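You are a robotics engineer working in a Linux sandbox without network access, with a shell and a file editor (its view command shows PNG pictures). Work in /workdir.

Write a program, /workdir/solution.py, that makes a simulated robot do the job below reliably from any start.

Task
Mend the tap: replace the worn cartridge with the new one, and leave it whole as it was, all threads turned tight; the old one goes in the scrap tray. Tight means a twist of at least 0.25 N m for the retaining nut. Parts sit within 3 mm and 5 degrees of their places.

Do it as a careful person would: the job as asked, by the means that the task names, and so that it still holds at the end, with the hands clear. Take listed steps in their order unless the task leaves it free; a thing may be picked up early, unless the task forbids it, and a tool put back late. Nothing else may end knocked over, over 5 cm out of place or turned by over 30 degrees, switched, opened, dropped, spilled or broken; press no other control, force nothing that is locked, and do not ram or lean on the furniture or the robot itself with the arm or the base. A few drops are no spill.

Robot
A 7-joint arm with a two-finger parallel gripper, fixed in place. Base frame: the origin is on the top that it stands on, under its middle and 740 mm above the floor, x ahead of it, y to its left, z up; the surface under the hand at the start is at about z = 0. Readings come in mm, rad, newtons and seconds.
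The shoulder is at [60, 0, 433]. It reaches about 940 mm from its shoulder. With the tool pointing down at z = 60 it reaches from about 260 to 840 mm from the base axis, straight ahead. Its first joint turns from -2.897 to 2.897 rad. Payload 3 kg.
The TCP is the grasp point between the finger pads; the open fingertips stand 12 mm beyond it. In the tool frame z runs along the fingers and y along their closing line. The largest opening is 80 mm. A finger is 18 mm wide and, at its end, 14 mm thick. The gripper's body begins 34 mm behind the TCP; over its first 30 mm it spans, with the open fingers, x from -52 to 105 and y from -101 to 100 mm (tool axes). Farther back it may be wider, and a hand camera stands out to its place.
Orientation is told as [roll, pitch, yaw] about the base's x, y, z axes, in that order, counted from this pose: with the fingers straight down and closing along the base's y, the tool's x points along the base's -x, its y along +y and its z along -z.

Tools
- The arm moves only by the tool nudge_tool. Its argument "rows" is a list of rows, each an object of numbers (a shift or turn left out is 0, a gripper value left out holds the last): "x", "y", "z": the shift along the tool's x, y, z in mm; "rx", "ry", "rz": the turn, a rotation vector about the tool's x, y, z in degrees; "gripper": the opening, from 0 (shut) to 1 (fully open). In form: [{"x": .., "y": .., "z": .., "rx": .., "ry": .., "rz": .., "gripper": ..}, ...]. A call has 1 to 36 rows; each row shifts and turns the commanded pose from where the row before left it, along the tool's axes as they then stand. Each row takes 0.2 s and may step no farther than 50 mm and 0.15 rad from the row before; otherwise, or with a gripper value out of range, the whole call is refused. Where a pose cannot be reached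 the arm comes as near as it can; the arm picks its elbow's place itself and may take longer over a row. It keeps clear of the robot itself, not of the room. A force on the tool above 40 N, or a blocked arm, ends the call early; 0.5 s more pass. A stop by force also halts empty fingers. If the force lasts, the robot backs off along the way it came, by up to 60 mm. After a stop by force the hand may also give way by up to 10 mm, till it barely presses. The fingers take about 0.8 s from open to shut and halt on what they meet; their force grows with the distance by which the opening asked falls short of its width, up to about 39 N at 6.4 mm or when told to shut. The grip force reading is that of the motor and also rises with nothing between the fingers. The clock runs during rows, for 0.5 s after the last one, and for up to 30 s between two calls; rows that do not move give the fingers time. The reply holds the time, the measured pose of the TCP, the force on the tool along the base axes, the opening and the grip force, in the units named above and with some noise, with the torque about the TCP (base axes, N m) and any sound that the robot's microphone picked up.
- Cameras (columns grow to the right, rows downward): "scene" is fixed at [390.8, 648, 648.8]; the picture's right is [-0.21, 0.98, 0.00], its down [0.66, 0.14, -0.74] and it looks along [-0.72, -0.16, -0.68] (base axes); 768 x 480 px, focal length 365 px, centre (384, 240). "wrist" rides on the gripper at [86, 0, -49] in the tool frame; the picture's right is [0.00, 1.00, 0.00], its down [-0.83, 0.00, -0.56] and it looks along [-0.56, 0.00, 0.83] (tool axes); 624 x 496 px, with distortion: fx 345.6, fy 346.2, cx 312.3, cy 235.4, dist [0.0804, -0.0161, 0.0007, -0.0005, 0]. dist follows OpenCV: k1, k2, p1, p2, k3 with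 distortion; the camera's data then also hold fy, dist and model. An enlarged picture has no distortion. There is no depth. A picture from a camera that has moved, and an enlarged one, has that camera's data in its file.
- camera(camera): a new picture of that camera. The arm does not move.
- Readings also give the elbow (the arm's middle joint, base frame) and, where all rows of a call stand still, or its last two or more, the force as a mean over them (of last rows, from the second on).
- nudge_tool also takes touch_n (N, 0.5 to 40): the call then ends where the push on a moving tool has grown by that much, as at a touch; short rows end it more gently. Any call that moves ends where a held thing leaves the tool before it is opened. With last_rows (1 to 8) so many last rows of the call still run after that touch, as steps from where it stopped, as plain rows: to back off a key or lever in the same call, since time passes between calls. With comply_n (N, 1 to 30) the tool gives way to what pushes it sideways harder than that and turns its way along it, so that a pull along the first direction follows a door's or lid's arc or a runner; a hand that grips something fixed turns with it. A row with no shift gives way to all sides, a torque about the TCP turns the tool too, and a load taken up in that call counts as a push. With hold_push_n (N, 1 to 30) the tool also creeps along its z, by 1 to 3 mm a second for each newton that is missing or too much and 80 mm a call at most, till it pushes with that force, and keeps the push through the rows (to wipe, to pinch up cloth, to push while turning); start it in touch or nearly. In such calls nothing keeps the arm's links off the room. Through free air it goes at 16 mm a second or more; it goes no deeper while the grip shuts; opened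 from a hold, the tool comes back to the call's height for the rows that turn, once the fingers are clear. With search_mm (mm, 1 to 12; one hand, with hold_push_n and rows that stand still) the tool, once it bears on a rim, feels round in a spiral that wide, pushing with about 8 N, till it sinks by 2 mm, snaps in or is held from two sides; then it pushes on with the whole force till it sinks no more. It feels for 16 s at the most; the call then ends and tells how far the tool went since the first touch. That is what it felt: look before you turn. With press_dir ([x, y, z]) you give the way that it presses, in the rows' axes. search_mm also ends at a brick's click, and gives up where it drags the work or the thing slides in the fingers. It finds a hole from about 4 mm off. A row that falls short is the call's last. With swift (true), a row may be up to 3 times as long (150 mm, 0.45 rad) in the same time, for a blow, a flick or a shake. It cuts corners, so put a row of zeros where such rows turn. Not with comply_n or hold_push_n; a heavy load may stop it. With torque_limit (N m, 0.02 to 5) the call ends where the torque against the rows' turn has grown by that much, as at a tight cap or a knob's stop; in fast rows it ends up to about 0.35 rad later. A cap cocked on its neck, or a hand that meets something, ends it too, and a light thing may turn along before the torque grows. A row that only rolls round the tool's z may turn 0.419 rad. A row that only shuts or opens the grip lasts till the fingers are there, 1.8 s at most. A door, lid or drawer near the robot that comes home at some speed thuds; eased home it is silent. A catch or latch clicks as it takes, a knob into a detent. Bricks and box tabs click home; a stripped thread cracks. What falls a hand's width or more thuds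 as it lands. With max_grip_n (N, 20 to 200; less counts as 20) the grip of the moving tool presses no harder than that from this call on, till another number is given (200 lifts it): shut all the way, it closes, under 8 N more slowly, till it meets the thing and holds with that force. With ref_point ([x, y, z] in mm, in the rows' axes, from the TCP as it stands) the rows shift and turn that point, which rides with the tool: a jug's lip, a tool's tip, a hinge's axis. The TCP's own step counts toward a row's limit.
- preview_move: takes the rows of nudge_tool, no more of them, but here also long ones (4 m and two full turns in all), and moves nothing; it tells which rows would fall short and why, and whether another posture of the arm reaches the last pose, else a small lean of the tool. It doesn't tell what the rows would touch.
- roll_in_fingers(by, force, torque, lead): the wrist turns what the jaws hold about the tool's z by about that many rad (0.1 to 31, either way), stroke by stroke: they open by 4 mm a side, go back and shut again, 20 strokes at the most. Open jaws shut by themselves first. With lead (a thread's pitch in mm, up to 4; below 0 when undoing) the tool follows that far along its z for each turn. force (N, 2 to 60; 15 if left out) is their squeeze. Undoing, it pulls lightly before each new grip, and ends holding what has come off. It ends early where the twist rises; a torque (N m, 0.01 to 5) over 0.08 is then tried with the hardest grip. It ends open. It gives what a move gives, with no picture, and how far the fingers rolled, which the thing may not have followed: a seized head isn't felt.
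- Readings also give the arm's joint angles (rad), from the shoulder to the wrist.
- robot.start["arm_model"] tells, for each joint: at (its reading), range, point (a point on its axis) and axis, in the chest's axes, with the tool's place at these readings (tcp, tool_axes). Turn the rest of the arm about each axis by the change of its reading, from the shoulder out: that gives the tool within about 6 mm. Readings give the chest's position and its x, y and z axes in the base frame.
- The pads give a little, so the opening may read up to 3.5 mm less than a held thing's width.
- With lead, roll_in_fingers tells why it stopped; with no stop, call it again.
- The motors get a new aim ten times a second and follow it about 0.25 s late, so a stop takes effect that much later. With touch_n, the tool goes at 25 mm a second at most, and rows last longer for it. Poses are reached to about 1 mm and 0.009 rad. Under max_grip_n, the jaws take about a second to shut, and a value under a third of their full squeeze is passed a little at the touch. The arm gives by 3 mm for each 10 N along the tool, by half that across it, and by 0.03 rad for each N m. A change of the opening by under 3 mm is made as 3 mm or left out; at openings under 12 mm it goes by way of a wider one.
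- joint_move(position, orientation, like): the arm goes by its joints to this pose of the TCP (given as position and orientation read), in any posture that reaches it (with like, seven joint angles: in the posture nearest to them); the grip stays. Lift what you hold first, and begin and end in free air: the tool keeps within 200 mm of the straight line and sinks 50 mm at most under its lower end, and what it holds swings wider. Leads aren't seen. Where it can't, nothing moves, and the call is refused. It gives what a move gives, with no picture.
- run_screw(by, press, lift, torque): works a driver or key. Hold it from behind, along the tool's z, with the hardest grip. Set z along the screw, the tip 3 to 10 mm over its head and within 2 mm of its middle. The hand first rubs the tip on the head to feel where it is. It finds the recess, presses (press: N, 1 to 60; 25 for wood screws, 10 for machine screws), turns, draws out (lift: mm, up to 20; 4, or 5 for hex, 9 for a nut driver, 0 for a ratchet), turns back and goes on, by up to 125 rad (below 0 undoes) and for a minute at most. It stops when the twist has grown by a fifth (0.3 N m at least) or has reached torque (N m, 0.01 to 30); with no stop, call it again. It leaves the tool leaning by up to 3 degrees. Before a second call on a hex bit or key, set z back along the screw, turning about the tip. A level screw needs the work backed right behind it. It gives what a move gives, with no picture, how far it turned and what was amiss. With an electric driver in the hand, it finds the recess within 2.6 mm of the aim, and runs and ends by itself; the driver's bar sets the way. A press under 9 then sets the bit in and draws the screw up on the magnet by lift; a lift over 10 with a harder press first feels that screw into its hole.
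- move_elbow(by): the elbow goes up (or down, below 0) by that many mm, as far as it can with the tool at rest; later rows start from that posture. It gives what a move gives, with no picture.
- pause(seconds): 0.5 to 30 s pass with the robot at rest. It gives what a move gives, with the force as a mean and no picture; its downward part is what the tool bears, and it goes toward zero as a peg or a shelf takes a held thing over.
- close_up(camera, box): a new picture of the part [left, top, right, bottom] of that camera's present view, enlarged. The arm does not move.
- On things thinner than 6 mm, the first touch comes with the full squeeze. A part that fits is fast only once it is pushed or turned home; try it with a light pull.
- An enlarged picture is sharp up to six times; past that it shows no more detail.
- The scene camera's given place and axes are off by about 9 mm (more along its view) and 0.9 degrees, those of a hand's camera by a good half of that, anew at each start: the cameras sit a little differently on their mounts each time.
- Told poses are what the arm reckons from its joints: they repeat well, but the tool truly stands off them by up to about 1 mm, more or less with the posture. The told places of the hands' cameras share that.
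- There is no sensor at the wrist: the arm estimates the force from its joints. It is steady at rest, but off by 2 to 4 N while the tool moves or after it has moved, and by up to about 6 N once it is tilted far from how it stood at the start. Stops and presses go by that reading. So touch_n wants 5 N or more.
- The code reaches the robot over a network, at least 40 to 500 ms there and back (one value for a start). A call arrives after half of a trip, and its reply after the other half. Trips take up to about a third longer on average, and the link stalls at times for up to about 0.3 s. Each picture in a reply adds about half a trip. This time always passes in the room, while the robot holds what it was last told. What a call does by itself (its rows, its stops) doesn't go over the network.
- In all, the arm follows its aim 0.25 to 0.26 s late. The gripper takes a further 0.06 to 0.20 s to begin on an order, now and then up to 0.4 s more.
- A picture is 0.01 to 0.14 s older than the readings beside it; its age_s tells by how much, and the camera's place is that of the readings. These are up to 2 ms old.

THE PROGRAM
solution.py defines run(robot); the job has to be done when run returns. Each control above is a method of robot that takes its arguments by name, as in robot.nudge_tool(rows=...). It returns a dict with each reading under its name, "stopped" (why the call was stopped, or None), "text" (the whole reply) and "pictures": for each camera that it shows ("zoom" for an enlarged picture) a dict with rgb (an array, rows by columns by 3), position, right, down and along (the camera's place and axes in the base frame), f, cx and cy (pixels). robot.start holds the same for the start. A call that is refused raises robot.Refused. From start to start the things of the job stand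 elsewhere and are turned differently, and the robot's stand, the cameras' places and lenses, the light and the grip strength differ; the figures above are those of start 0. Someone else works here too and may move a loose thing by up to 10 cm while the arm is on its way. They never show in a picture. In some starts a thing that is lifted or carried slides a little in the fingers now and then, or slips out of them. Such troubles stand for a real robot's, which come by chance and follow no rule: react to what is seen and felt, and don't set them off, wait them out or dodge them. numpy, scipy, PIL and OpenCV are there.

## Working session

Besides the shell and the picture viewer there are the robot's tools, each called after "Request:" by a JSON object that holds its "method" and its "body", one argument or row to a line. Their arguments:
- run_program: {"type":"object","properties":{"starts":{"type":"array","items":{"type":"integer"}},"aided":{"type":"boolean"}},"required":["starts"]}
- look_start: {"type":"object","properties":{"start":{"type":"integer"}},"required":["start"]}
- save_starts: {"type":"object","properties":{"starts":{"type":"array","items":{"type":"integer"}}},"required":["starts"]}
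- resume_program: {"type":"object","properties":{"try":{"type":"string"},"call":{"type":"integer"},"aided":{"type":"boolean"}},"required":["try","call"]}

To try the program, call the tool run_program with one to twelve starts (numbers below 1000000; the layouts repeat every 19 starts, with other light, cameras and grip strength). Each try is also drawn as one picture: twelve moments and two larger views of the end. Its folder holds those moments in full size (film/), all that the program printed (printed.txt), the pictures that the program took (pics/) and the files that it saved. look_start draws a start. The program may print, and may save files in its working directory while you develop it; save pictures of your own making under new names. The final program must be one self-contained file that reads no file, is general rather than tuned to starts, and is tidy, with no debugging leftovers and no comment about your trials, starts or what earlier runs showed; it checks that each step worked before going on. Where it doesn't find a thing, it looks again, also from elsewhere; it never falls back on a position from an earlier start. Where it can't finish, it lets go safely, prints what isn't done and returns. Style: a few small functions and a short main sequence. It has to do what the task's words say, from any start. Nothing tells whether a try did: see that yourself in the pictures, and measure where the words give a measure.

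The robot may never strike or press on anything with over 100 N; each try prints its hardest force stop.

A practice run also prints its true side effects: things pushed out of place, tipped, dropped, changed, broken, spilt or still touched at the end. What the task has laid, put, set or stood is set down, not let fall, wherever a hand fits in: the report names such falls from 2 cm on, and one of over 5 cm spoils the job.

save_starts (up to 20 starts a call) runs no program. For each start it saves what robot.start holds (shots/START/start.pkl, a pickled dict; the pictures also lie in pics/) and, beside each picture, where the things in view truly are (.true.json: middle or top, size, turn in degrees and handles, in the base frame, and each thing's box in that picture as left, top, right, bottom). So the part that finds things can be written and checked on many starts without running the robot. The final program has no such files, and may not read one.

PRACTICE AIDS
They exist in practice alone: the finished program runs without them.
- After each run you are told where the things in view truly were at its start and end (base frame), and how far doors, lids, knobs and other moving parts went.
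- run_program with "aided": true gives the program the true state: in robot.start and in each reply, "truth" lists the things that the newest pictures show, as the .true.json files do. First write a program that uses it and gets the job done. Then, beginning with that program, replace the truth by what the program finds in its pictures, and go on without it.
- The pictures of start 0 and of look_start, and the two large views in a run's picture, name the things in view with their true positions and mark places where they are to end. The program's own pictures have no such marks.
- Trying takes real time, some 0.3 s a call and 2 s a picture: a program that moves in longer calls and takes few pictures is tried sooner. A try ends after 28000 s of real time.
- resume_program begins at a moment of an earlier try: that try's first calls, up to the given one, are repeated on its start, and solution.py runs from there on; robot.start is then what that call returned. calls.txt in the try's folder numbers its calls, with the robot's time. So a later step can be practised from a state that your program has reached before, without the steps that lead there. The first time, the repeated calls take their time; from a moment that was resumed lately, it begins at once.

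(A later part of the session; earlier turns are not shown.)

```bash
cd /workdir && cat src/a_head.py src/b_vision.py
```

```text
"""Mend the mixer tap: strip it, swap the cartridge and build it up again.

Lengths are in mm and angles in degrees. A pose is (x, y, z, yaw, lean_x, lean_y) in the
base frame. A part's frame lies in the middle of its foot, z up, x toward its rib or handle.
The hand's frame lies in the TCP, z up the fingers, x the way that its camera looks.
"""
from contextlib import suppress
from dataclasses import dataclass, replace
from itertools import islice, product
from operator import itemgetter

import cv2
import numpy as np
from scipy import ndimage
from scipy.optimize import least_squares
from scipy.spatial.transform import Rotation


@dataclass(eq=False)
class Part:
    name: str
    outline: tuple      # (radius, height) all round the section of its round body
    rims: tuple         # (radius, height) of the circles that show as edges
    grip: float         # height of the TCP over its foot when it is held upright
    entry: float        # height of its foot where it enters its close fit on the tap
    seat: float         # height of its foot when it is home
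    proud: float = 0    # how far over that it rests until it is screwed or pressed down
    boxes: tuple = ()   # its square pieces: x from, to, half width, z from, to, rise along x
    dots: tuple = ()    # middles of its printed dots

    def __post_init__(self):
        outline = np.array(self.outline, float)
        section = np.vstack([np.linspace(a, b, int(np.hypot(*(b - a)) / 2.2) + 2)[:-1]
                             for a, b in zip(outline, np.roll(outline, -1, 0))] + [outline[0]])
        self.mesh = lathe(section)
        self.normals = np.cross(self.mesh[1:, 1:] - self.mesh[:-1, :-1], self.mesh[1:, :-1] - self.mesh[:-1, 1:])
        self.solid = cv2.erode(cv2.fillPoly(np.zeros((600, 300), np.uint8), [np.int32(outline * 10 + 3)], 1), np.ones((5, 5)))
        lines = list(lathe(np.array(self.rims))) + [dot + lathe(np.array([[2.2, 0]]))[0, ::3] for dot in self.dots]
        for back, front, side, low, high, rise in self.boxes:
            corners = np.array(list(product((back, front), (-side, side), (low, high))))
            lines += [np.linspace(a, b, int((b - a).sum() / 2.2) + 3)[1:-1] @ [[1, 0, rise], [0, 1, 0], [0, 0, 1]]
                      for a, b in product(corners, corners) if (a != b).sum() == 1 and (a <= b).all()]
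        self.lines = np.concatenate([[line[:-1], line[1:]] for line in lines], 1)
        self.body = self.mesh[::2, ::4].reshape(-1, 3)
        self.skin = np.vstack([self.body, self.lines[0, ::2]])
        (self.radius, self.height), self.keyed = outline.max(0), bool(self.boxes)

    def inside(self, points):
        x, y, z = np.moveaxis(points, -1, 0)
        solid = self.solid[np.clip(z * 10 + 3.5, 0, 599).astype(int), np.clip(np.hypot(x, y) * 10 + 3.5, 5, 299).astype(int)] > 0
        for back, front, side, low, high, rise in self.boxes:
            solid |= (x > back + .15) & (x < front - .15) & (abs(y) < side - .15) & (abs(z - rise * x - (low + high) / 2) < (high - low) / 2 - .15)
        return solid


def lathe(section):
    """The circles of points that some (radius, height) sweep round the z axis."""
    angles = np.linspace(0, 2 * np.pi, 73)
    return np.stack(np.broadcast_arrays(section[:, :1] * np.cos(angles), section[:, :1] * np.sin(angles), section[:, 1:]), -1)


LEVER = Part("lever", ((0, 0), (21.6, 0), (22.25, .9), (22.25, 17.6), (21.9, 19), (21.2, 19.9), (13, 23.3), (0, 24.5)),
             ((21.6, 0), (22.25, .9)), grip=13, entry=163, seat=151, proud=1.5,
             boxes=((16, 81, 8.4, 16, 19.6, .125), (-5, 5, 5, 0, .1, 0)), dots=((0, -4, 25.1), (0, 4, 25.1)))
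DOME = Part("dome", ((26.2, 0), (28, 0), (28, 33), (25.8, 40.4), (20.5, 44.9), (17.7, 44.9), (17.7, 43), (26.2, 33)),
            ((26.2, 0), (28.1, 0), (27.9, 33), (25.8, 40.4), (20.5, 44.9), (17.7, 44.9)), grip=28.5, entry=136, seat=104, proud=1.5)
RING = Part("limiter ring", ((13, 0), (15.75, 0), (16.35, .7), (16.35, 8.4), (15.75, 9.1), (13, 9.1)),
            ((13.05, 0), (16.2, .3), (15.75, 9.1), (13.05, 9)), grip=13.3, entry=145, seat=136)
NUT = Part("retaining nut", ((21.3, 0), (24.3, 0), (24.9, .8), (24.9, 27.4), (24.3, 28.2), (12.9, 28.2), (12.9, 24), (21.3, 24)),
           ((21.3, 0), (24.8, .8), (24.3, 28.2), (12.9, 28.2), (12.9, 24)), grip=25.5, entry=122, seat=108, proud=6)
CARTRIDGE = dict(outline=((0, 0), (17.5, 0), (17.5, 39.5), (17.1, 40), (12.05, 40), (12.05, 53), (11.1, 54), (0, 54)),
                 rims=((17.4, .2), (17.5, 3.6), (17.45, 7.8), (17.1, 40), (12.1, 40), (12.05, 53), (11.1, 54)),
                 boxes=((-4.45, 4.45, 4.45, 54, 73.8, 0), (17.5, 20.2, 2.25, 1.2, 23.9, 0)), grip=40.3, entry=117, seat=92)
WORN, NEW = Part("worn cartridge", **CARTRIDGE), Part("new cartridge", **CARTRIDGE)
PARTS = (LEVER, DOME, RING, NUT, WORN, NEW)


class Trouble(Exception):
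    """A step did not work."""


# ---------------------------------------------------------------- geometry

def wrap(angle):
    return (angle + 180) % 360 - 180


def heading(angle):
    return np.stack([np.cos(np.radians(angle)), np.sin(np.radians(angle))], -1)


def bearing(vector):
    return np.degrees(np.arctan2(vector[..., 1], vector[..., 0]))


def length(vector):
    return np.linalg.norm(vector, axis=-1)


def posed(place, yaw=0, lean=0):
    """The pose at a place that faces the way of yaw, with its top leaning that way by lean."""
    return np.stack(np.broadcast_arrays(*np.transpose(place), yaw, *lean * heading(yaw + 90).T), -1).astype(float)


def raised(pose, by):
    return pose + [0, 0, by, 0, 0, 0]


def frame(pose):
    """The 4 x 4 matrix of a pose, or of each pose in an array."""
    pose = np.asarray(pose, float)
    lean = Rotation.from_rotvec(pose[..., [4, 5, 5]] * [1, 1, 0], degrees=True)
    yaw = Rotation.from_rotvec(pose[..., [3, 3, 3]] * [0, 0, 1], degrees=True)
    matrix = np.zeros(pose.shape[:-1] + (4, 4))
    matrix[..., :3, :3], matrix[..., :3, 3], matrix[..., 3, 3] = (lean * yaw).as_matrix(), pose[..., :3], 1
    return matrix


def tilt(matrix):
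    return np.degrees(np.arccos(np.clip(matrix[..., 2, 2], -1, 1)))


def pose_of(matrix, near_yaw=0):
    """The pose of a 4 x 4 matrix (or of each), with its yaw counted within half a turn of near_yaw."""
    lean = np.cross([0, 0, 1], matrix[..., :3, 2]) / np.sinc(tilt(matrix) / 180)[..., None]
    yaw = near_yaw + wrap(bearing(Rotation.from_rotvec(-lean).apply(matrix[..., :3, 0])) - near_yaw)
    return np.concatenate([matrix[..., :3, 3], yaw[..., None], np.degrees(lean[..., :2])], -1)


def along(by):
    """The frame that lies so far along the z axis."""
    return frame(posed(np.multiply.outer(by, [0, 0, 1])))


def backed(pose, by):
    """A pose that is shifted along its own z axis."""
    return np.concatenate([pose[..., :3] + by * frame(pose)[..., :3, 2], pose[..., 3:]], -1)


def carry(matrix, points):
    """Points of a frame, told in the axes that the frame is told in."""
    shift = matrix[..., None, :3, 3] if np.ndim(points) > 1 else matrix[:3, 3]
    return points @ np.swapaxes(matrix[..., :3, :3], -1, -2) + shift


def lattice(*spans):
    """All combinations of some values, one to a row."""
    return np.array(list(product(*spans)), float)
# ---------------------------------------------------------------- pictures

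class View:
    """A picture of the hand's camera, with the error of its mount (shift, turn) taken out."""

    def __init__(self, picture, mount):
        self.picture, self.rgb, self.f = picture, picture["rgb"].astype(np.float32), picture["f"]
        self.centre, self.known_edges = np.array([picture["cx"], picture["cy"]]), {}
        self.remount(mount)

    def remount(self, mount):
        told = np.array([self.picture[axis] for axis in ("right", "down", "along")], float)
        self.eye = np.array(self.picture["position"]) + mount[:3] @ told
        self.axes = Rotation.from_rotvec(mount[3:], degrees=True).as_matrix() @ told
        return self

    def project(self, points):
        seen = (points - self.eye) @ self.axes.T
        return self.centre + self.f * seen[..., :2] / np.maximum(seen[..., 2:], 1)

    def scale(self, point):
        """Pixels to the mm at a point."""
        return self.f / ((point - self.eye) @ self.axes[2])

    def sample(self, image, points, outside=0):
        pixels = self.project(points).astype(np.float32)
        return cv2.remap(image, pixels, None, cv2.INTER_LINEAR, borderValue=(outside,) * 4)

    def edges(self, blur):
        """The products xx, xy and yy of the picture's slopes, summed over its colours."""
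        blur = 1.2 ** round(np.log(max(blur, 1)) / np.log(1.2))
        if blur not in self.known_edges:
            smooth = cv2.GaussianBlur(np.log(self.rgb + 20), (0, 0), blur)
            x, y = (cv2.Sobel(smooth, -1, *order) * (blur / 8) for order in ((1, 0), (0, 1)))
            self.known_edges[blur] = np.dstack([(a * b).sum(2) for a, b in ((x, x), (x, y), (y, y))])
        return self.known_edges[blur]

    def tints(self):
        """Red over green and green over blue, as logarithms: shade hardly changes them."""
        return -np.diff(np.log(cv2.GaussianBlur(self.rgb, (0, 0), 1) + 4), axis=2)

    def changes(self, earlier):
        """1 where the picture differs from an earlier one that was taken from the same place."""
        pixels = np.dstack(np.meshgrid(*map(range, self.rgb.shape[1::-1])))
        points = self.eye + np.pad(pixels - self.centre, ((0, 0), (0, 0), (0, 1)), constant_values=self.f) @ self.axes
        before, now = np.log(earlier.sample(earlier.rgb, points) + 20), np.log(cv2.blur(self.rgb, (2, 2)) + 20)
        return np.float32(np.maximum(now - cv2.dilate(before, None), cv2.erode(before, None) - now).max(2) > .2)


def level_grid(centre, half, step):
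    span = np.arange(-half, half + step / 2, step)
    return np.stack(np.broadcast_arrays(centre[0] + span[:, None], centre[1] + span, centre[2]), -1)


def disc(outer, inner=-1):
    """A filter that takes the mean between two radii, given in cells."""
    distance = np.hypot(*np.mgrid[-int(outer):int(outer) + 1, -int(outer):int(outer) + 1])
    inside = (distance <= outer) & (distance > inner)
    return (inside / inside.sum()).astype(np.float32)


def peaks(score, apart, least):
    """Cells of the local maxima above least, the best first."""
    cells = np.argwhere((score == ndimage.maximum_filter(score, apart)) & (score > least))
    return cells[np.argsort(-score[tuple(cells.T)])]


def dot_middle(colour, cell, step):
    """The middle of a dot to a fraction of a cell, from a circle fitted to its edge."""
    rays, radii = heading(np.arange(0, 360, 10)), np.arange(1.2, 3.3, .05)
    for _ in range(3):
        spokes = ndimage.map_coordinates(colour, (cell + rays[:, None] * radii[:, None] / step).T, order=1)
        fall = np.clip(-np.diff(spokes, axis=0), 0, None) ** 3 + 1e-9
        edge = (radii[1:] + radii[:-1]) / 2 @ fall / fall.sum(0)
        circle = least_squares(lambda c: rays @ c[:2] + c[2] - edge, [0, 0, 2.2], loss="soft_l1", f_scale=.05)
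        cell = cell + circle.x[:2] / step
    return cell


def find_dots(view, centre, half):
    """The lever's red and blue dot on the level of centre, or None."""
    step = .2 if half < 40 else .4
    grid = level_grid(centre, half, step)
    red, green, blue = cv2.split(cv2.GaussianBlur(view.sample(view.rgb, grid), (0, 0), 1))
    colours, found = (red - (green + blue) / 2, blue - (red + green) / 2), []
    for colour in colours:
        around = cv2.dilate(colour, np.uint8(disc(3.9 / step, 3.4 / step) > 0))
        score = cv2.filter2D(colour, -1, disc(1.8 / step)) - around
        found.append([(score[tuple(cell)], cell) for cell in peaks(score, int(3 / step), 10)[:20]])
    pairs = [(min(a, b), p, q) for (a, p), (b, q) in product(*found) if abs(np.hypot(*(p - q)) * step - 8) < 1.5]
    if not pairs:
        return None
    cells = max(pairs, key=lambda pair: pair[0])[1:]
    return np.array([grid[0, 0] + np.r_[dot_middle(colour, cell, step) * step, 0]
                     for colour, cell in zip(colours, cells)])


# ---------------------------------------------------------------- fitting a part's edges to a picture

def strokes(part, eye):
    """Short lines (from, to) along the edges and contours of a part that the eye can see, in the part's frame."""
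    mesh = part.mesh[:-1, :-1]
    facing = (part.normals * (eye - mesh)).sum(-1) > 0
    lines = [part.lines]
    for axis, ends in enumerate((part.mesh[:-1, 1:], part.mesh[1:, :-1])):
        contour = (facing != np.roll(facing, 1, axis)) & (np.hypot(mesh[..., 0], mesh[..., 1]) > 5)
        lines.append([mesh[contour], ends[contour]])
    lines = np.concatenate(lines, 1)
    rays = eye - lines.mean(0)
    steps = np.r_[np.arange(1, 10), np.arange(10, 70, 2)][:, None, None] / np.linalg.norm(rays, axis=1, keepdims=True)
    return lines[:, ~part.inside(lines.mean(0) + steps * rays).any(0)]


def slopes(edges, pixels, ends):
    """The squared slope of a picture at some pixels, across and along the strokes with these ends."""
    xx, xy, yy = cv2.split(cv2.remap(edges, np.float32(pixels), None, cv2.INTER_LINEAR))
    x, y = heading(bearing(ends[1] - ends[0])).T
    lengthwise = np.maximum(xx * x * x + 2 * xy * x * y + yy * y * y, 0)
    return np.maximum(xx + yy - lengthwise, 0) + 1e-4, lengthwise + 1e-4


def agreement(view, part, frames, blur, every=1):
    """How well each of a part's strokes lies on an edge, for each of some frames that are turned alike."""
    middle = frames[len(frames) // 2]
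    lines = strokes(part, carry(np.linalg.inv(middle), view.eye))[:, ::every]
    edges = view.edges(blur * view.scale(middle[:3, 3]))
    across, lengthwise = slopes(edges, view.project(carry(frames, lines.mean(0))), view.project(carry(middle, lines)))
    return np.log(across / lengthwise)


def fit(views, part, guess, pivot, spread):
    """How well a part fits at best, and its frame then. A guess is moved by about spread in the pivot's axes."""
    def placed(offsets):
        return pivot @ frame(offsets * np.array(spread)) @ np.linalg.inv(pivot) @ guess

    def score(offsets, blur):
        return np.mean([agreement(view, part, placed(offsets), blur).mean(1) for view in views], 0)

    offset, cloud, chance = np.zeros(6), np.eye(6) / 4, np.random.default_rng(0)
    for blur, count in zip(np.repeat([.9, .5, .3], 3), [2000] + [300] * 8):
        offsets = np.insert(chance.multivariate_normal(offset, cloud, count), count // 2, offset, 0)
        best = offsets[np.argsort(.05 * (offsets ** 2).sum(1) - score(offsets, blur))[:25]]
        offset, cloud = best.mean(0), 2 * np.cov(best.T)
    for reach in (.6, .45, .3, .3):
        gauges = [nearest_edges(view, part, placed(offset), reach) for view in views]
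        offset = least_squares(lambda o: np.concatenate([o] + [gauge(placed(o)) / .15 for gauge in gauges]),
                               offset, loss="soft_l1").x
    return score(offset[None], .2)[0], placed(offset)


def nearest_edges(view, part, matrix, reach):
    """Find the edge beside each stroke; gives a function that tells for a frame how far (mm) they lie off them."""
    lines, scale = strokes(part, carry(np.linalg.inv(matrix), view.eye)), view.scale(matrix[:3, 3])
    ends, steps = view.project(carry(matrix, lines)), np.linspace(-1, 1, 21)[:, None] * max(2.5, reach * scale)
    normal = heading(bearing(ends[1] - ends[0]) + 90)
    across, lengthwise = slopes(view.edges(1.2), ends.mean(0) + steps[..., None] * normal, ends)
    peak = (across / across.max(0)) ** 6
    found = ends.mean(0) + normal * ((steps * peak).sum(0) / peak.sum(0))[:, None]
    weight = np.clip(np.log(across.max(0) / lengthwise.max(0)) / 3, 0, 1) * (across.argmax(0) % 20 > 0) / scale
    return lambda moved: ((view.project(carry(moved, lines.mean(0))) - found) * normal).sum(1) * weight


def scan(views, part, matrix, shifts, blur=1.5):
    """The best of some shifts of a frame: its rough score, and the shifted frame."""
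    frames = np.tile(matrix, (len(shifts), 1, 1))
    frames[:, :3, 3] += shifts
    scores = sum(each.mean(1) * each.shape[1] ** .2 for each in
                 (agreement(view, part, frames, blur, 1 + int(1.5 * blur)) for view in views))
    return scores.max(), frames[scores.argmax()]


def best_roll(views, part, matrix, blur):
    """The best turn of a keyed part about its own axis: its rough score, and the turned frame."""
    shifts = lattice((-blur, 0, blur), (-blur, 0, blur), [0])
    return max((scan(views, part, matrix @ frame(posed([0, 0, 0], yaw)), shifts, blur) for yaw in range(0, 360, 5)),
               key=itemgetter(0))


def recognise(views, part, place, shifts):
    """Try a part in every attitude, resting at some shifts from a place; gives its best fit."""
    def refined(matrix):
        return fit(views, part, matrix, matrix @ along(part.height / 2), [3, 3, 3, 6 * part.keyed, 9, 9])

    body, rough, guesses = replace(part, boxes=(), dots=()), [], []
    for matrix in frame(posed([0, 0, 0], 137.5 * np.arange(251), np.degrees(np.arccos(np.linspace(1, -1, 251))))):
        matrix[:3, 3] = place - np.r_[matrix[:2, 2] * part.height / 2, (part.body @ matrix[2, :3]).min()]
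        rough.append(scan(views, body, matrix, shifts))
    for _, matrix in sorted(rough, key=itemgetter(0), reverse=True):
        if len(guesses) < 12 and all((abs(matrix - other)[:3, 2:] > [.3, 8]).any() for other in guesses):
            guesses.append(matrix)
    if not part.keyed:
        return max(map(refined, guesses[:6]), key=itemgetter(0))
    rough = sorted((best_roll(views, part, matrix, 1.5) for matrix in guesses), key=itemgetter(0))
    _, matrix = max((refined(matrix) for _, matrix in rough[-6:]), key=itemgetter(0))
    return refined(best_roll(views, part, matrix, .4)[1])
```

```bash
cd /workdir && cat src/c_hand.py src/d_bench.py
```

```text
# ---------------------------------------------------------------- the arm

SHOULDER = np.array([60, 0, 433])
HIGH = 235                      # TCP height at which the empty hand travels
WRIST_RANGE = (-100, 190)       # the hand's yaw, counted from the arm's direction
TOOL_AXES = np.array([-1, 1, -1])
ROW_KEYS = ("x", "y", "z", "rx", "ry", "rz")
CAMERA_PLACE = np.array([-86, 0, 49])
CAMERA_AXES = np.array([[0, 1, 0], [.8261, 0, .5636], [.5636, 0, -.8261]])
HAND_BOXES = ((-24, 24, 0, 101, 34), (0, 44, 0, 45, 34), (-32, 58, 0, 45, 52), (-105, 0, 0, 14, 46),
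              (-45, 58, 0, 101, 100), (-100, 100, 0, 100, 175))    # x from, to, half width from, to, z from


def reach_of(place):
    return length(place[..., :2] - SHOULDER[:2])


def direction_of(place):
    return bearing(place[..., :2] - SHOULDER[:2])


def round_shoulder(radius, direction, z):
    return np.r_[SHOULDER[:2] + radius * heading(direction), z]


def wrist_turn(pose):
    """How far a pose of the hand turns the wrist from the middle of its range."""
    return wrap(pose[..., 3] - direction_of(pose) - np.mean(WRIST_RANGE))


def facing(place, yaw):
    """The yaw nearest to this one that the wrist allows at a place."""
    turn = wrist_turn(posed(place[:3], yaw))
    return yaw - turn + np.clip(turn, -135, 135)


def within_range(pose):
    """The same pose, with its yaw counted from the middle of the wrist's range."""
    return np.r_[pose[:3], direction_of(pose) + np.mean(WRIST_RANGE) + wrist_turn(pose), pose[4:]]


def strain(pose):
    """How near a pose of the hand comes to the limits of the arm: over 1 it is out of reach."""
    up = frame(pose)[..., :3, 2]
    arm = SHOULDER - pose[..., :3] - 210 * up
    stretch = np.hypot(length(np.cross(arm, up)) - 88, (arm * up).sum(-1))
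    outward, sideways = (np.sum(pose[..., 4:] * heading(direction_of(pose) + turn), -1) for turn in (90, 0))
    least_outward = np.interp(reach_of(pose), (160, 200, 290, 350, 450), (35, 14, -4, -24, -50))
    return np.max([abs(wrist_turn(pose)) / (np.ptp(WRIST_RANGE) / 2), (stretch - 540) / 162,
                   1 - (outward - least_outward) / 35, abs(sideways) / (45 + np.maximum(outward, 0))], 0)


def hand_boxes(part):
    """Boxes, open upward, that hold the hand when its fingers stand open round a part."""
    inner = part.radius + 3
    return np.array(((-10, 10, inner, inner + 19, -12), (-11, 11, inner, inner + 28, 12)) + HAND_BOXES)


def room(points, frames, boxes):
    """How far some points stay outside the hand's boxes, for each of its frames."""
    rooms = []
    for some in np.array_split(np.linalg.inv(frames), len(frames) // 100 + 1):
        x, y, z = np.float32(carry(some, points).T)
        rooms.append(np.min([np.max([back - x, x - front, inner - abs(y), abs(y) - outer, bottom - z], 0).min(0, initial=99)
                             for back, front, inner, outer, bottom in np.float32(boxes)], 0))
    return np.concatenate(rooms)


def lowest(frames, boxes):
    """The height that the ground may have under the fingertips, and under the hand's body with a margin."""
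    corners = [lattice((back, front), (-outer, outer), [bottom - 5 * (bottom > 0)]) for back, front, _, outer, bottom in boxes]
    return carry(frames, np.vstack(corners))[..., 2].min(-1)


def ease(points, poses, boxes):
    """How well the hand gets to each of some poses, from above and then along its fingers; below 0 it does not."""
    ways = np.vstack([poses] + [raised(backed(poses, 60), by) for by in (0, 50, 140)])
    ways[:, 2] = np.minimum(ways[:, 2], HIGH + 40)
    near = points[length(points[:, :2] - poses[:, :2].mean(0)) < 300]
    spare = np.minimum(room(near, frame(ways), boxes) - 3, 80 * (1 - strain(ways)))
    return spare.reshape(4, -1).min(0, initial=20)


def rows_along(path):
    """The rows that take the tool from each pose of a path to the next."""
    steps = np.linalg.inv(frame(path[:-1])) @ frame(path[1:])
    turns = Rotation.from_matrix(steps[:, :3, :3]).as_rotvec(degrees=True)
    return [dict(zip(ROW_KEYS, row)) for row in np.c_[steps[:, :3, 3] * TOOL_AXES, turns * TOOL_AXES].tolist()]


class Hand:
    """The arm, its gripper and its camera.

    pose and frame tell where the hand is, and aim where it has been sent to. load is the width
    of the part that it holds, held the part's frame in the hand, and high the height at which
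    it travels. The pictures tell its place more truly than the readings do, so the readings are
    corrected by the offsets that the last pictures showed.
    """

    def __init__(self, robot):
        self.robot, self.mount, self.offsets = robot, np.zeros(6), [np.zeros(3)]
        self.load, self.held, self.high, self.heard = None, None, HIGH, ""
        self.read(robot.start)
        self.first, self.aim = self.take(robot.start["pictures"]["wrist"]), self.pose

    def read(self, reply):
        self.joints, self.gap, self.twist = reply["joint angles"], reply["finger_gap"], reply["torque"][2]
        self.told = np.array(reply["position"])
        self.heard += str(reply.get("heard", ""))
        self.stand(Rotation.from_euler("xyz", reply["orientation"]).as_matrix(),
                   self.told + np.mean(self.offsets[-3:], 0))

    def stand(self, axes, place):
        self.frame = np.vstack([np.c_[axes, place], [0, 0, 0, 1]])
        self.pose = pose_of(self.frame, np.degrees(self.joints[0] + self.joints[2] - self.joints[6]))

    def take(self, picture):
        """Learn the hand's place from a picture; gives its view and the hand's frame."""
        axes = np.array([picture[axis] for axis in ("right", "down", "along")]).T @ CAMERA_AXES
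        self.stand(axes, picture["position"] - axes @ CAMERA_PLACE)
        self.offsets.append(self.pose[:3] - self.told)
        return View(picture, self.mount), self.frame

    def look(self, point=None, half=0):
        """The camera's whole view, or an enlarged one of half mm to each side of a point."""
        view, then = self.first
        size = np.array(view.rgb.shape[1::-1])
        middle = reach = size / 2
        if point is not None:
            point = carry(then @ np.linalg.inv(self.frame), point)
            reach = np.clip(size * half * view.scale(point) / size[1], size / 20, size / 2)
            middle = np.clip(view.remount(self.mount).project(point), reach, size - reach)
        box = np.r_[middle - reach, middle + reach].round().astype(int).tolist()
        return self.take(self.robot.close_up(camera="wrist", box=box)["pictures"]["zoom"])[0]

    def command(self, control, goal, **arguments):
        """Call a control that is to end at goal; tells why it was stopped, if it was."""
        try:
            reply = control(**arguments)
        except self.robot.Refused as refusal:
            raise Trouble(f"a move was refused: {refusal}")
        self.read(reply)
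        astray = reply["stopped"] or length(self.pose - goal) > 5
        self.aim = self.pose.copy() if astray else goal + (self.pose - goal) / 3
        if self.load and (self.gap < self.load - 4 or "left the tool" in str(reply["stopped"])):
            raise Trouble("a part slipped out of the fingers")
        return reply["stopped"]

    def follow(self, path, **options):
        for first in range(0, len(path) - 1, 36):
            piece = path[first:first + 37]
            stopped = self.command(self.robot.nudge_tool, piece[-1], rows=rows_along(piece), **options)
            if stopped:
                return stopped
        return None

    def steps_to(self, goal, step, turn=7.5):
        way = goal - self.aim
        return int(max(length(way[:3]) / step, length(way[3:]) / turn)) + 2

    def line(self, goal, step=35, **options):
        return self.follow(np.linspace(self.aim, goal, self.steps_to(goal, step)), **options)

    def rise(self, by, step=35, **options):
        return self.line(raised(self.aim, by), step, **options)

    def clear(self):
        """Go straight up to where the hand is clear of the work."""
        if self.aim[2] < self.high - 3 and self.rise(self.high - self.aim[2], 25):
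            raise Trouble("the hand was stopped on its way up")

    def reach(self, goal, step=35):
        """Go to a pose in free air."""
        for _ in range(3):
            if self.line(goal, step):
                break
            if length(self.pose - goal) < 2.5:
                return
        raise Trouble("the arm did not get to a place")

    def arc(self, goal):
        """A path round the shoulder."""
        ends = [np.r_[reach_of(pose), direction_of(pose), pose[2:]] for pose in (self.aim, goal)]
        return np.array([np.r_[round_shoulder(*pose[:3]), pose[3:]] for pose in np.linspace(*ends, self.steps_to(goal, 33))])

    def swing(self, goal):
        if self.follow(self.arc(goal)):
            raise Trouble("the arm was stopped on its way")
        if length(self.pose - goal) > 3:
            self.reach(goal)

    def can_reach(self, goal):
        """Whether the arm can swing over a goal and come down to it."""
        goal = within_range(goal)
        before = backed(goal, 60)
        arc = self.arc(np.r_[before[:2], max(HIGH, before[2]), before[3:]])
        with suppress(self.robot.Refused):
            return "would fall short" not in self.robot.preview_move(rows=rows_along([*arc[:-1:3], arc[-1], before, goal]))
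        return False

    def travel(self, goal):
        """Rise, swing round the shoulder over everything, and end over the goal."""
        self.clear()
        if max(abs(self.joints[2]), abs(self.joints[4])) > 1.3 and tilt(self.frame) < 10:
            self.unwind()
        elif abs(self.joints[2]) > .5:
            self.command(self.robot.move_elbow, self.aim, by=150)
        self.swing(within_range(raised(goal, max(self.high - goal[2], 0))))

    def unwind(self):
        """Turn a twisted arm back, at a place where the upper arm stands upright."""
        direction = direction_of(self.pose)
        goal = posed(round_shoulder(480, direction, 300), direction + 45)
        self.swing(goal)
        like = [np.radians(direction), 0, 0, self.joints[3], 0, self.joints[5], np.radians(-45)]
        self.command(self.robot.joint_move, goal, position=goal[:3].tolist(), like=np.array(like).tolist(),
                     orientation=[0, 0, float(np.radians(wrap(goal[3])))])

    def roll(self, angle, step=22, **options):
        """Turn about the upright fingers; a positive angle is counter-clockwise seen from above."""
        count = min(int(abs(angle) / step) + 1, 36)
        goal, rows = self.aim + [0, 0, 0, angle, 0, 0], [{"rz": float(-angle / count)}] * count
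        return self.command(self.robot.nudge_tool, goal, rows=rows, **options)

    def fingers(self, gap):
        self.command(self.robot.nudge_tool, self.aim, rows=[{"gripper": float(min(gap / 80, 1))}, {"x": 0}])

    def shut(self, part):
        self.fingers(0)
        if abs(self.gap + 1 - 2 * part.radius) > 3:
            raise Trouble(f"the fingers missed the {part.name}")
        self.load = self.gap

    def release(self, by=16):
        self.load, self.high = None, HIGH
        self.fingers(self.gap + by)


# ---------------------------------------------------------------- finding the things on the table

CELL = 5
FLOOR_PLAN = level_grid([100, 0, 0], 900, CELL)
WITHIN_REACH = abs(reach_of(FLOOR_PLAN) - 550) < 330
DOT_HEIGHT = LEVER.seat + LEVER.dots[0][2]
TRAY_FLOOR, BLOCK_TOP, TRAY_SIZE = 4, 30, (113, 153)
MOUNT_VIEWS = ((45, 0, 0, 290), (45, 70, 0, 250), (-45, 0, 60, 300), (-45, 0, 0, 230), (0, 0, 0, 205),
               (90, 0, 0, 230), (135, 0, -60, 300), (135, 50, 0, 225), (170, 0, 0, 205))  # turn, ahead, left, z
TAP_POINTS = np.vstack([
    lattice(np.linspace(-55, 55, 15), np.linspace(-68, 68, 19), [BLOCK_TOP]), lattice((-12, 0, 12), (-90, -79, 79, 90), [7]),
    lathe(np.array([(26, z) for z in range(40, 105, 8)] + [(21, 117)]))[:, ::4].reshape(-1, 3),
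    lattice(range(28, 117, 8), (-12, 0, 12), (39, 51, 63)) @ [[1, 0, .25], [0, 1, 0], [0, 0, 1]]])
TRAY_POINTS = np.vstack([lattice(np.linspace(-75, 75, 21), (-55, -51, 51, 55), [28]),
                         lattice((-75, -71, 71, 75), np.linspace(-55, 55, 15), [28])])


def seen_from_above(view, image, z):
    """An image of a view laid on the floor plan at a height; NaN where the view does not reach."""
    return view.sample(image, FLOOR_PLAN + [0, 0, z], outside=np.nan)


def look_round(hand, direction):
    """Views to all four sides from high over the table."""
    for turn in (-90, 0, 90, 180):
        hand.travel(posed(round_shoulder(430, direction, 375), direction + turn))
        yield hand.look()


def is_blue(red, yellow):
    """Whether tints, counted from the table's, are those of the new cartridge."""
    return (red < -.3) & (yellow < -.4)


def wood_blocks(view):
    """Places that are browner than the table around them, as the tap's block is."""
    red, yellow = cv2.split(seen_from_above(view, view.tints(), 30))
    seen = np.float32(np.isfinite(red) & (red < .55))
    brown = np.nan_to_num(np.clip(np.minimum(red + .08, yellow), .1, .45)) * seen

    def mean(*radii):
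        weights = disc(*np.divide(radii, CELL))
        share = cv2.filter2D(seen, -1, weights)
        return np.where(share > .3, cv2.filter2D(brown, -1, weights) / np.maximum(share, .3), np.nan)

    score = np.nan_to_num(mean(60) - mean(130, 90)) * WITHIN_REACH
    return [FLOOR_PLAN[tuple(cell)] for cell in peaks(score, 25, .04)[:3]]


def search_tap(hand):
    """Look round until a wooden block with the lever's dots over it shows; gives their middle."""
    for direction in direction_of(hand.pose) * np.array([1, .6, .2]) + [0, 15, -15]:
        for view in look_round(hand, np.clip(direction, -120, 110)):
            for place in wood_blocks(view):
                top = place + [0, 0, DOT_HEIGHT]
                dots = find_dots(hand.look(top, 105), top, 100)
                if dots is not None and find_dots(hand.look(dots[0], 40), dots[0], 15) is not None:
                    return dots.mean(0)
    raise Trouble("the tap was not found")


def calibrate(hand, top):
    """Look at the dots from all round to fit the camera's mount; gives the tap's axis and its spout's way."""
    sightings, direction = [], direction_of(top)
    for number, (turn, ahead, left, z) in enumerate(MOUNT_VIEWS):
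        pose = posed(carry(frame(posed([*top[:2], 0], direction + turn)), [ahead, left, z]), direction + turn)
        hand.swing(pose)
        view = hand.look(top, 40)
        dots = find_dots(view, top, 28)
        if dots is not None:
            sightings.append((view, view.project(dots)))
            top, spout = dots.mean(0), bearing(dots[1] - dots[0]) - 90
        if len(sightings) < .6 * number:
            raise Trouble("the lever could not be measured")

    def misses(guess):
        dots = carry(frame(posed([*guess[6:8], LEVER.seat], guess[8])), np.array(LEVER.dots))
        return np.ravel([(view.remount(guess[:6]).project(dots) - seen) / view.scale(top) for view, seen in sightings])

    best = least_squares(misses, np.r_[np.zeros(6), top[:2], spout], loss="soft_l1", f_scale=.3)
    if np.median(abs(best.fun)) > .5:
        raise Trouble("the views of the lever do not agree")
    hand.mount = best.x[:6]
    return posed([*best.x[6:8], 0], best.x[8])


def distance_from(place):
    return length(FLOOR_PLAN[..., :2] - place[:2])


class Bench:
    """What is known of the table: the poses of the tap and the tray, and where it is bare.

    places has the frame of each part where it was last known, lost the parts that have to be
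    looked for, and tried the poses that the hand has gone to in the present step.
    """

    def __init__(self, hand):
        self.hand, self.tap = hand, calibrate(hand, search_tap(hand))
        self.surveys, self.bare = {}, np.zeros(FLOOR_PLAN.shape[:2], bool)
        self.places, self.lost, self.tried = {part: self.home(part) for part in PARTS}, {NEW}, []
        for direction in direction_of(self.tap) + np.array([0, 20, -20]):
            views = self.survey(direction)
            trays, cartridges = self.trays(views), self.cartridges(views)
            if trays and cartridges:
                self.tray, self.places[NEW] = trays[0], frame(posed([*cartridges[0], 0]))
                return
        raise Trouble("the scrap tray or the new cartridge was not found")

    def home(self, part):
        return frame(raised(self.tap, part.seat))

    def survey(self, direction):
        """Look round once more and note where the table is bare; gives all views so far."""
        self.surveys[direction] = list(look_round(self.hand, direction))
        views, around = sum(self.surveys.values(), []), abs(distance_from(self.tap) - 150) < 40
        self.tint = np.nanmedian([seen_from_above(view, view.tints(), 0)[around] for view in views], axis=(0, 1))
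        for view in views:
            bare = np.float32(length(view.tints() - self.tint) < .08)
            self.bare |= ndimage.binary_opening(seen_from_above(view, bare, 0) > .9, iterations=2)
        return views

    def patches(self, views, coloured, z, size):
        """Where views show a colour with bare table about it, the strongest first; and the maps of that colour."""
        maps = [np.nan_to_num(seen_from_above(view, np.float32(coloured(*cv2.split(view.tints() - self.tint))), z))
                for view in views]
        near_table = ndimage.distance_transform_edt(~self.bare) * CELL < 40 + size
        score = np.max([ndimage.gaussian_filter(shown, size / CELL) for shown in maps], 0) * near_table * WITHIN_REACH
        return [FLOOR_PLAN[tuple(cell)][:2] for cell in peaks(score, 15, .3)], maps

    def cartridges(self, views):
        return self.patches(views, is_blue, 22, 12)[0]

    def trays(self, views):
        """Poses of the red patches that show whole, well under the camera and in the tray's size."""
        places, maps = self.patches(views, lambda red, yellow: red > .5, 22, 35)
        found = []
        for place, (view, red) in product(places, zip(views, maps)):
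            shown = ndimage.binary_opening(red > .5, iterations=2) & (distance_from(place) < 120)
            middle, sides, yaw = cv2.minAreaRect(np.float32(FLOOR_PLAN[shown][:, :2]))
            misfit = length(np.sort(sides) - TRAY_SIZE)
            if misfit < 22 and shown.sum() * CELL ** 2 > .75 * np.prod(TRAY_SIZE) and length(middle - view.eye[:2]) < view.eye[2]:
                found.append((misfit, posed([*middle, 0], yaw + 90 * (sides[1] > sides[0]))))
        return [pose for _, pose in sorted(found, key=itemgetter(0))]

    def glance(self):
        """Take a picture and note where it shows the tray and the new cartridge; tells if it shows the tray."""
        view = self.hand.look()
        trays = [tray for tray in self.trays([view]) if length(tray[:2] - self.tray[:2]) < 200]
        if trays:
            self.tray = trays[0]
        if NEW in self.lost:
            last = self.places[NEW][:2, 3]
            found = [place for place in self.cartridges([view]) if length(place - view.eye[:2]) < 300]
            if found and min(length(found - last)) > 30:
                self.places[NEW] = frame(posed([*min(found, key=lambda place: length(place - last)), 0]))
        return bool(trays)

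    def changed_places(self, part):
        """Places on the table that look other than they first did, but for those of the other loose parts."""
        maps = [seen_from_above(view, view.changes(earlier), 20) for direction, views in self.surveys.items()
                for earlier, view in zip(views, look_round(self.hand, direction))]
        change = ndimage.gaussian_filter(np.nansum(maps, 0) / (np.isfinite(maps).sum(0) + .3), 8 / CELL) * WITHIN_REACH
        change *= ndimage.distance_transform_edt(~self.bare) * CELL < 85
        for other, matrix in self.places.items():
            change *= (other is part) | (distance_from(matrix[:3, 3]) > 45)
        merit = np.where(change > .35, change - distance_from(self.places[part][:3, 3]) / 800, -np.inf)
        while np.isfinite(merit.max()):
            place = FLOOR_PLAN.reshape(-1, 3)[merit.argmax()]
            merit[distance_from(place) < 45] = -np.inf
            yield place

    def obstacles(self, but):
        """Points on all that stands on the table, but for one part. What is large and not bare may be tall."""
        ahead = (FLOOR_PLAN[..., :2] - self.tap[:2]) @ heading(self.tap[3]) > 120
        tall = ndimage.binary_opening(~self.bare, disc(85 / CELL) > 0, border_value=1)
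        tall = ndimage.binary_dilation(tall, iterations=25 // CELL, mask=~self.bare) & ~ahead
        heights = ndimage.distance_transform_edt(tall) * CELL * 2.5
        heights[(abs(FLOOR_PLAN[..., :2] - [-27, 47]) < 180).all(-1)] = 110     # the robot's stand
        slopes = (FLOOR_PLAN + heights[..., None] * [0, 0, 1])[::2, ::2].reshape(-1, 3)
        fixed = [slopes[abs(slopes[:, 2] - 135) < 135], carry(frame(self.tap), TAP_POINTS), carry(frame(self.tray), TRAY_POINTS)]
        return np.vstack(fixed + [carry(matrix, part.skin[::3]) for part, matrix in self.places.items() if part is not but])

    def doubt(self, poses):
        """How often the hand has been near each of some poses in vain."""
        return sum((length(poses[:, :3] - tried[:3]) < 20) & (abs(wrap(poses - tried))[:, 3:] < [25, 12, 12]).all(1)
                   for tried in self.tried)

    def free_spots(self, part):
        """Places on the bare table near the tap, the best to carry a part to first."""
        border, far = ndimage.distance_transform_edt(self.bare) * CELL, distance_from(self.tap)
        usable = (border > part.radius + 12) & (far < 400) & (distance_from(self.tray) > 90)
        usable &= (FLOOR_PLAN[..., :2] % 15 == FLOOR_PLAN[0, 0, :2] % 15).all(-1)
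        merit = .25 * np.minimum(border, 70) - .1 * far + .2 * np.minimum(distance_from(self.places[NEW][:3, 3]), 130)
        way = (np.linspace(self.tap[:3], FLOOR_PLAN[usable], 12) - FLOOR_PLAN[0, 0])[..., :2] / CELL
        return FLOOR_PLAN[usable][np.argsort(-merit[usable] - 15 * self.bare[tuple(way.astype(int).T)].mean(1))]
```

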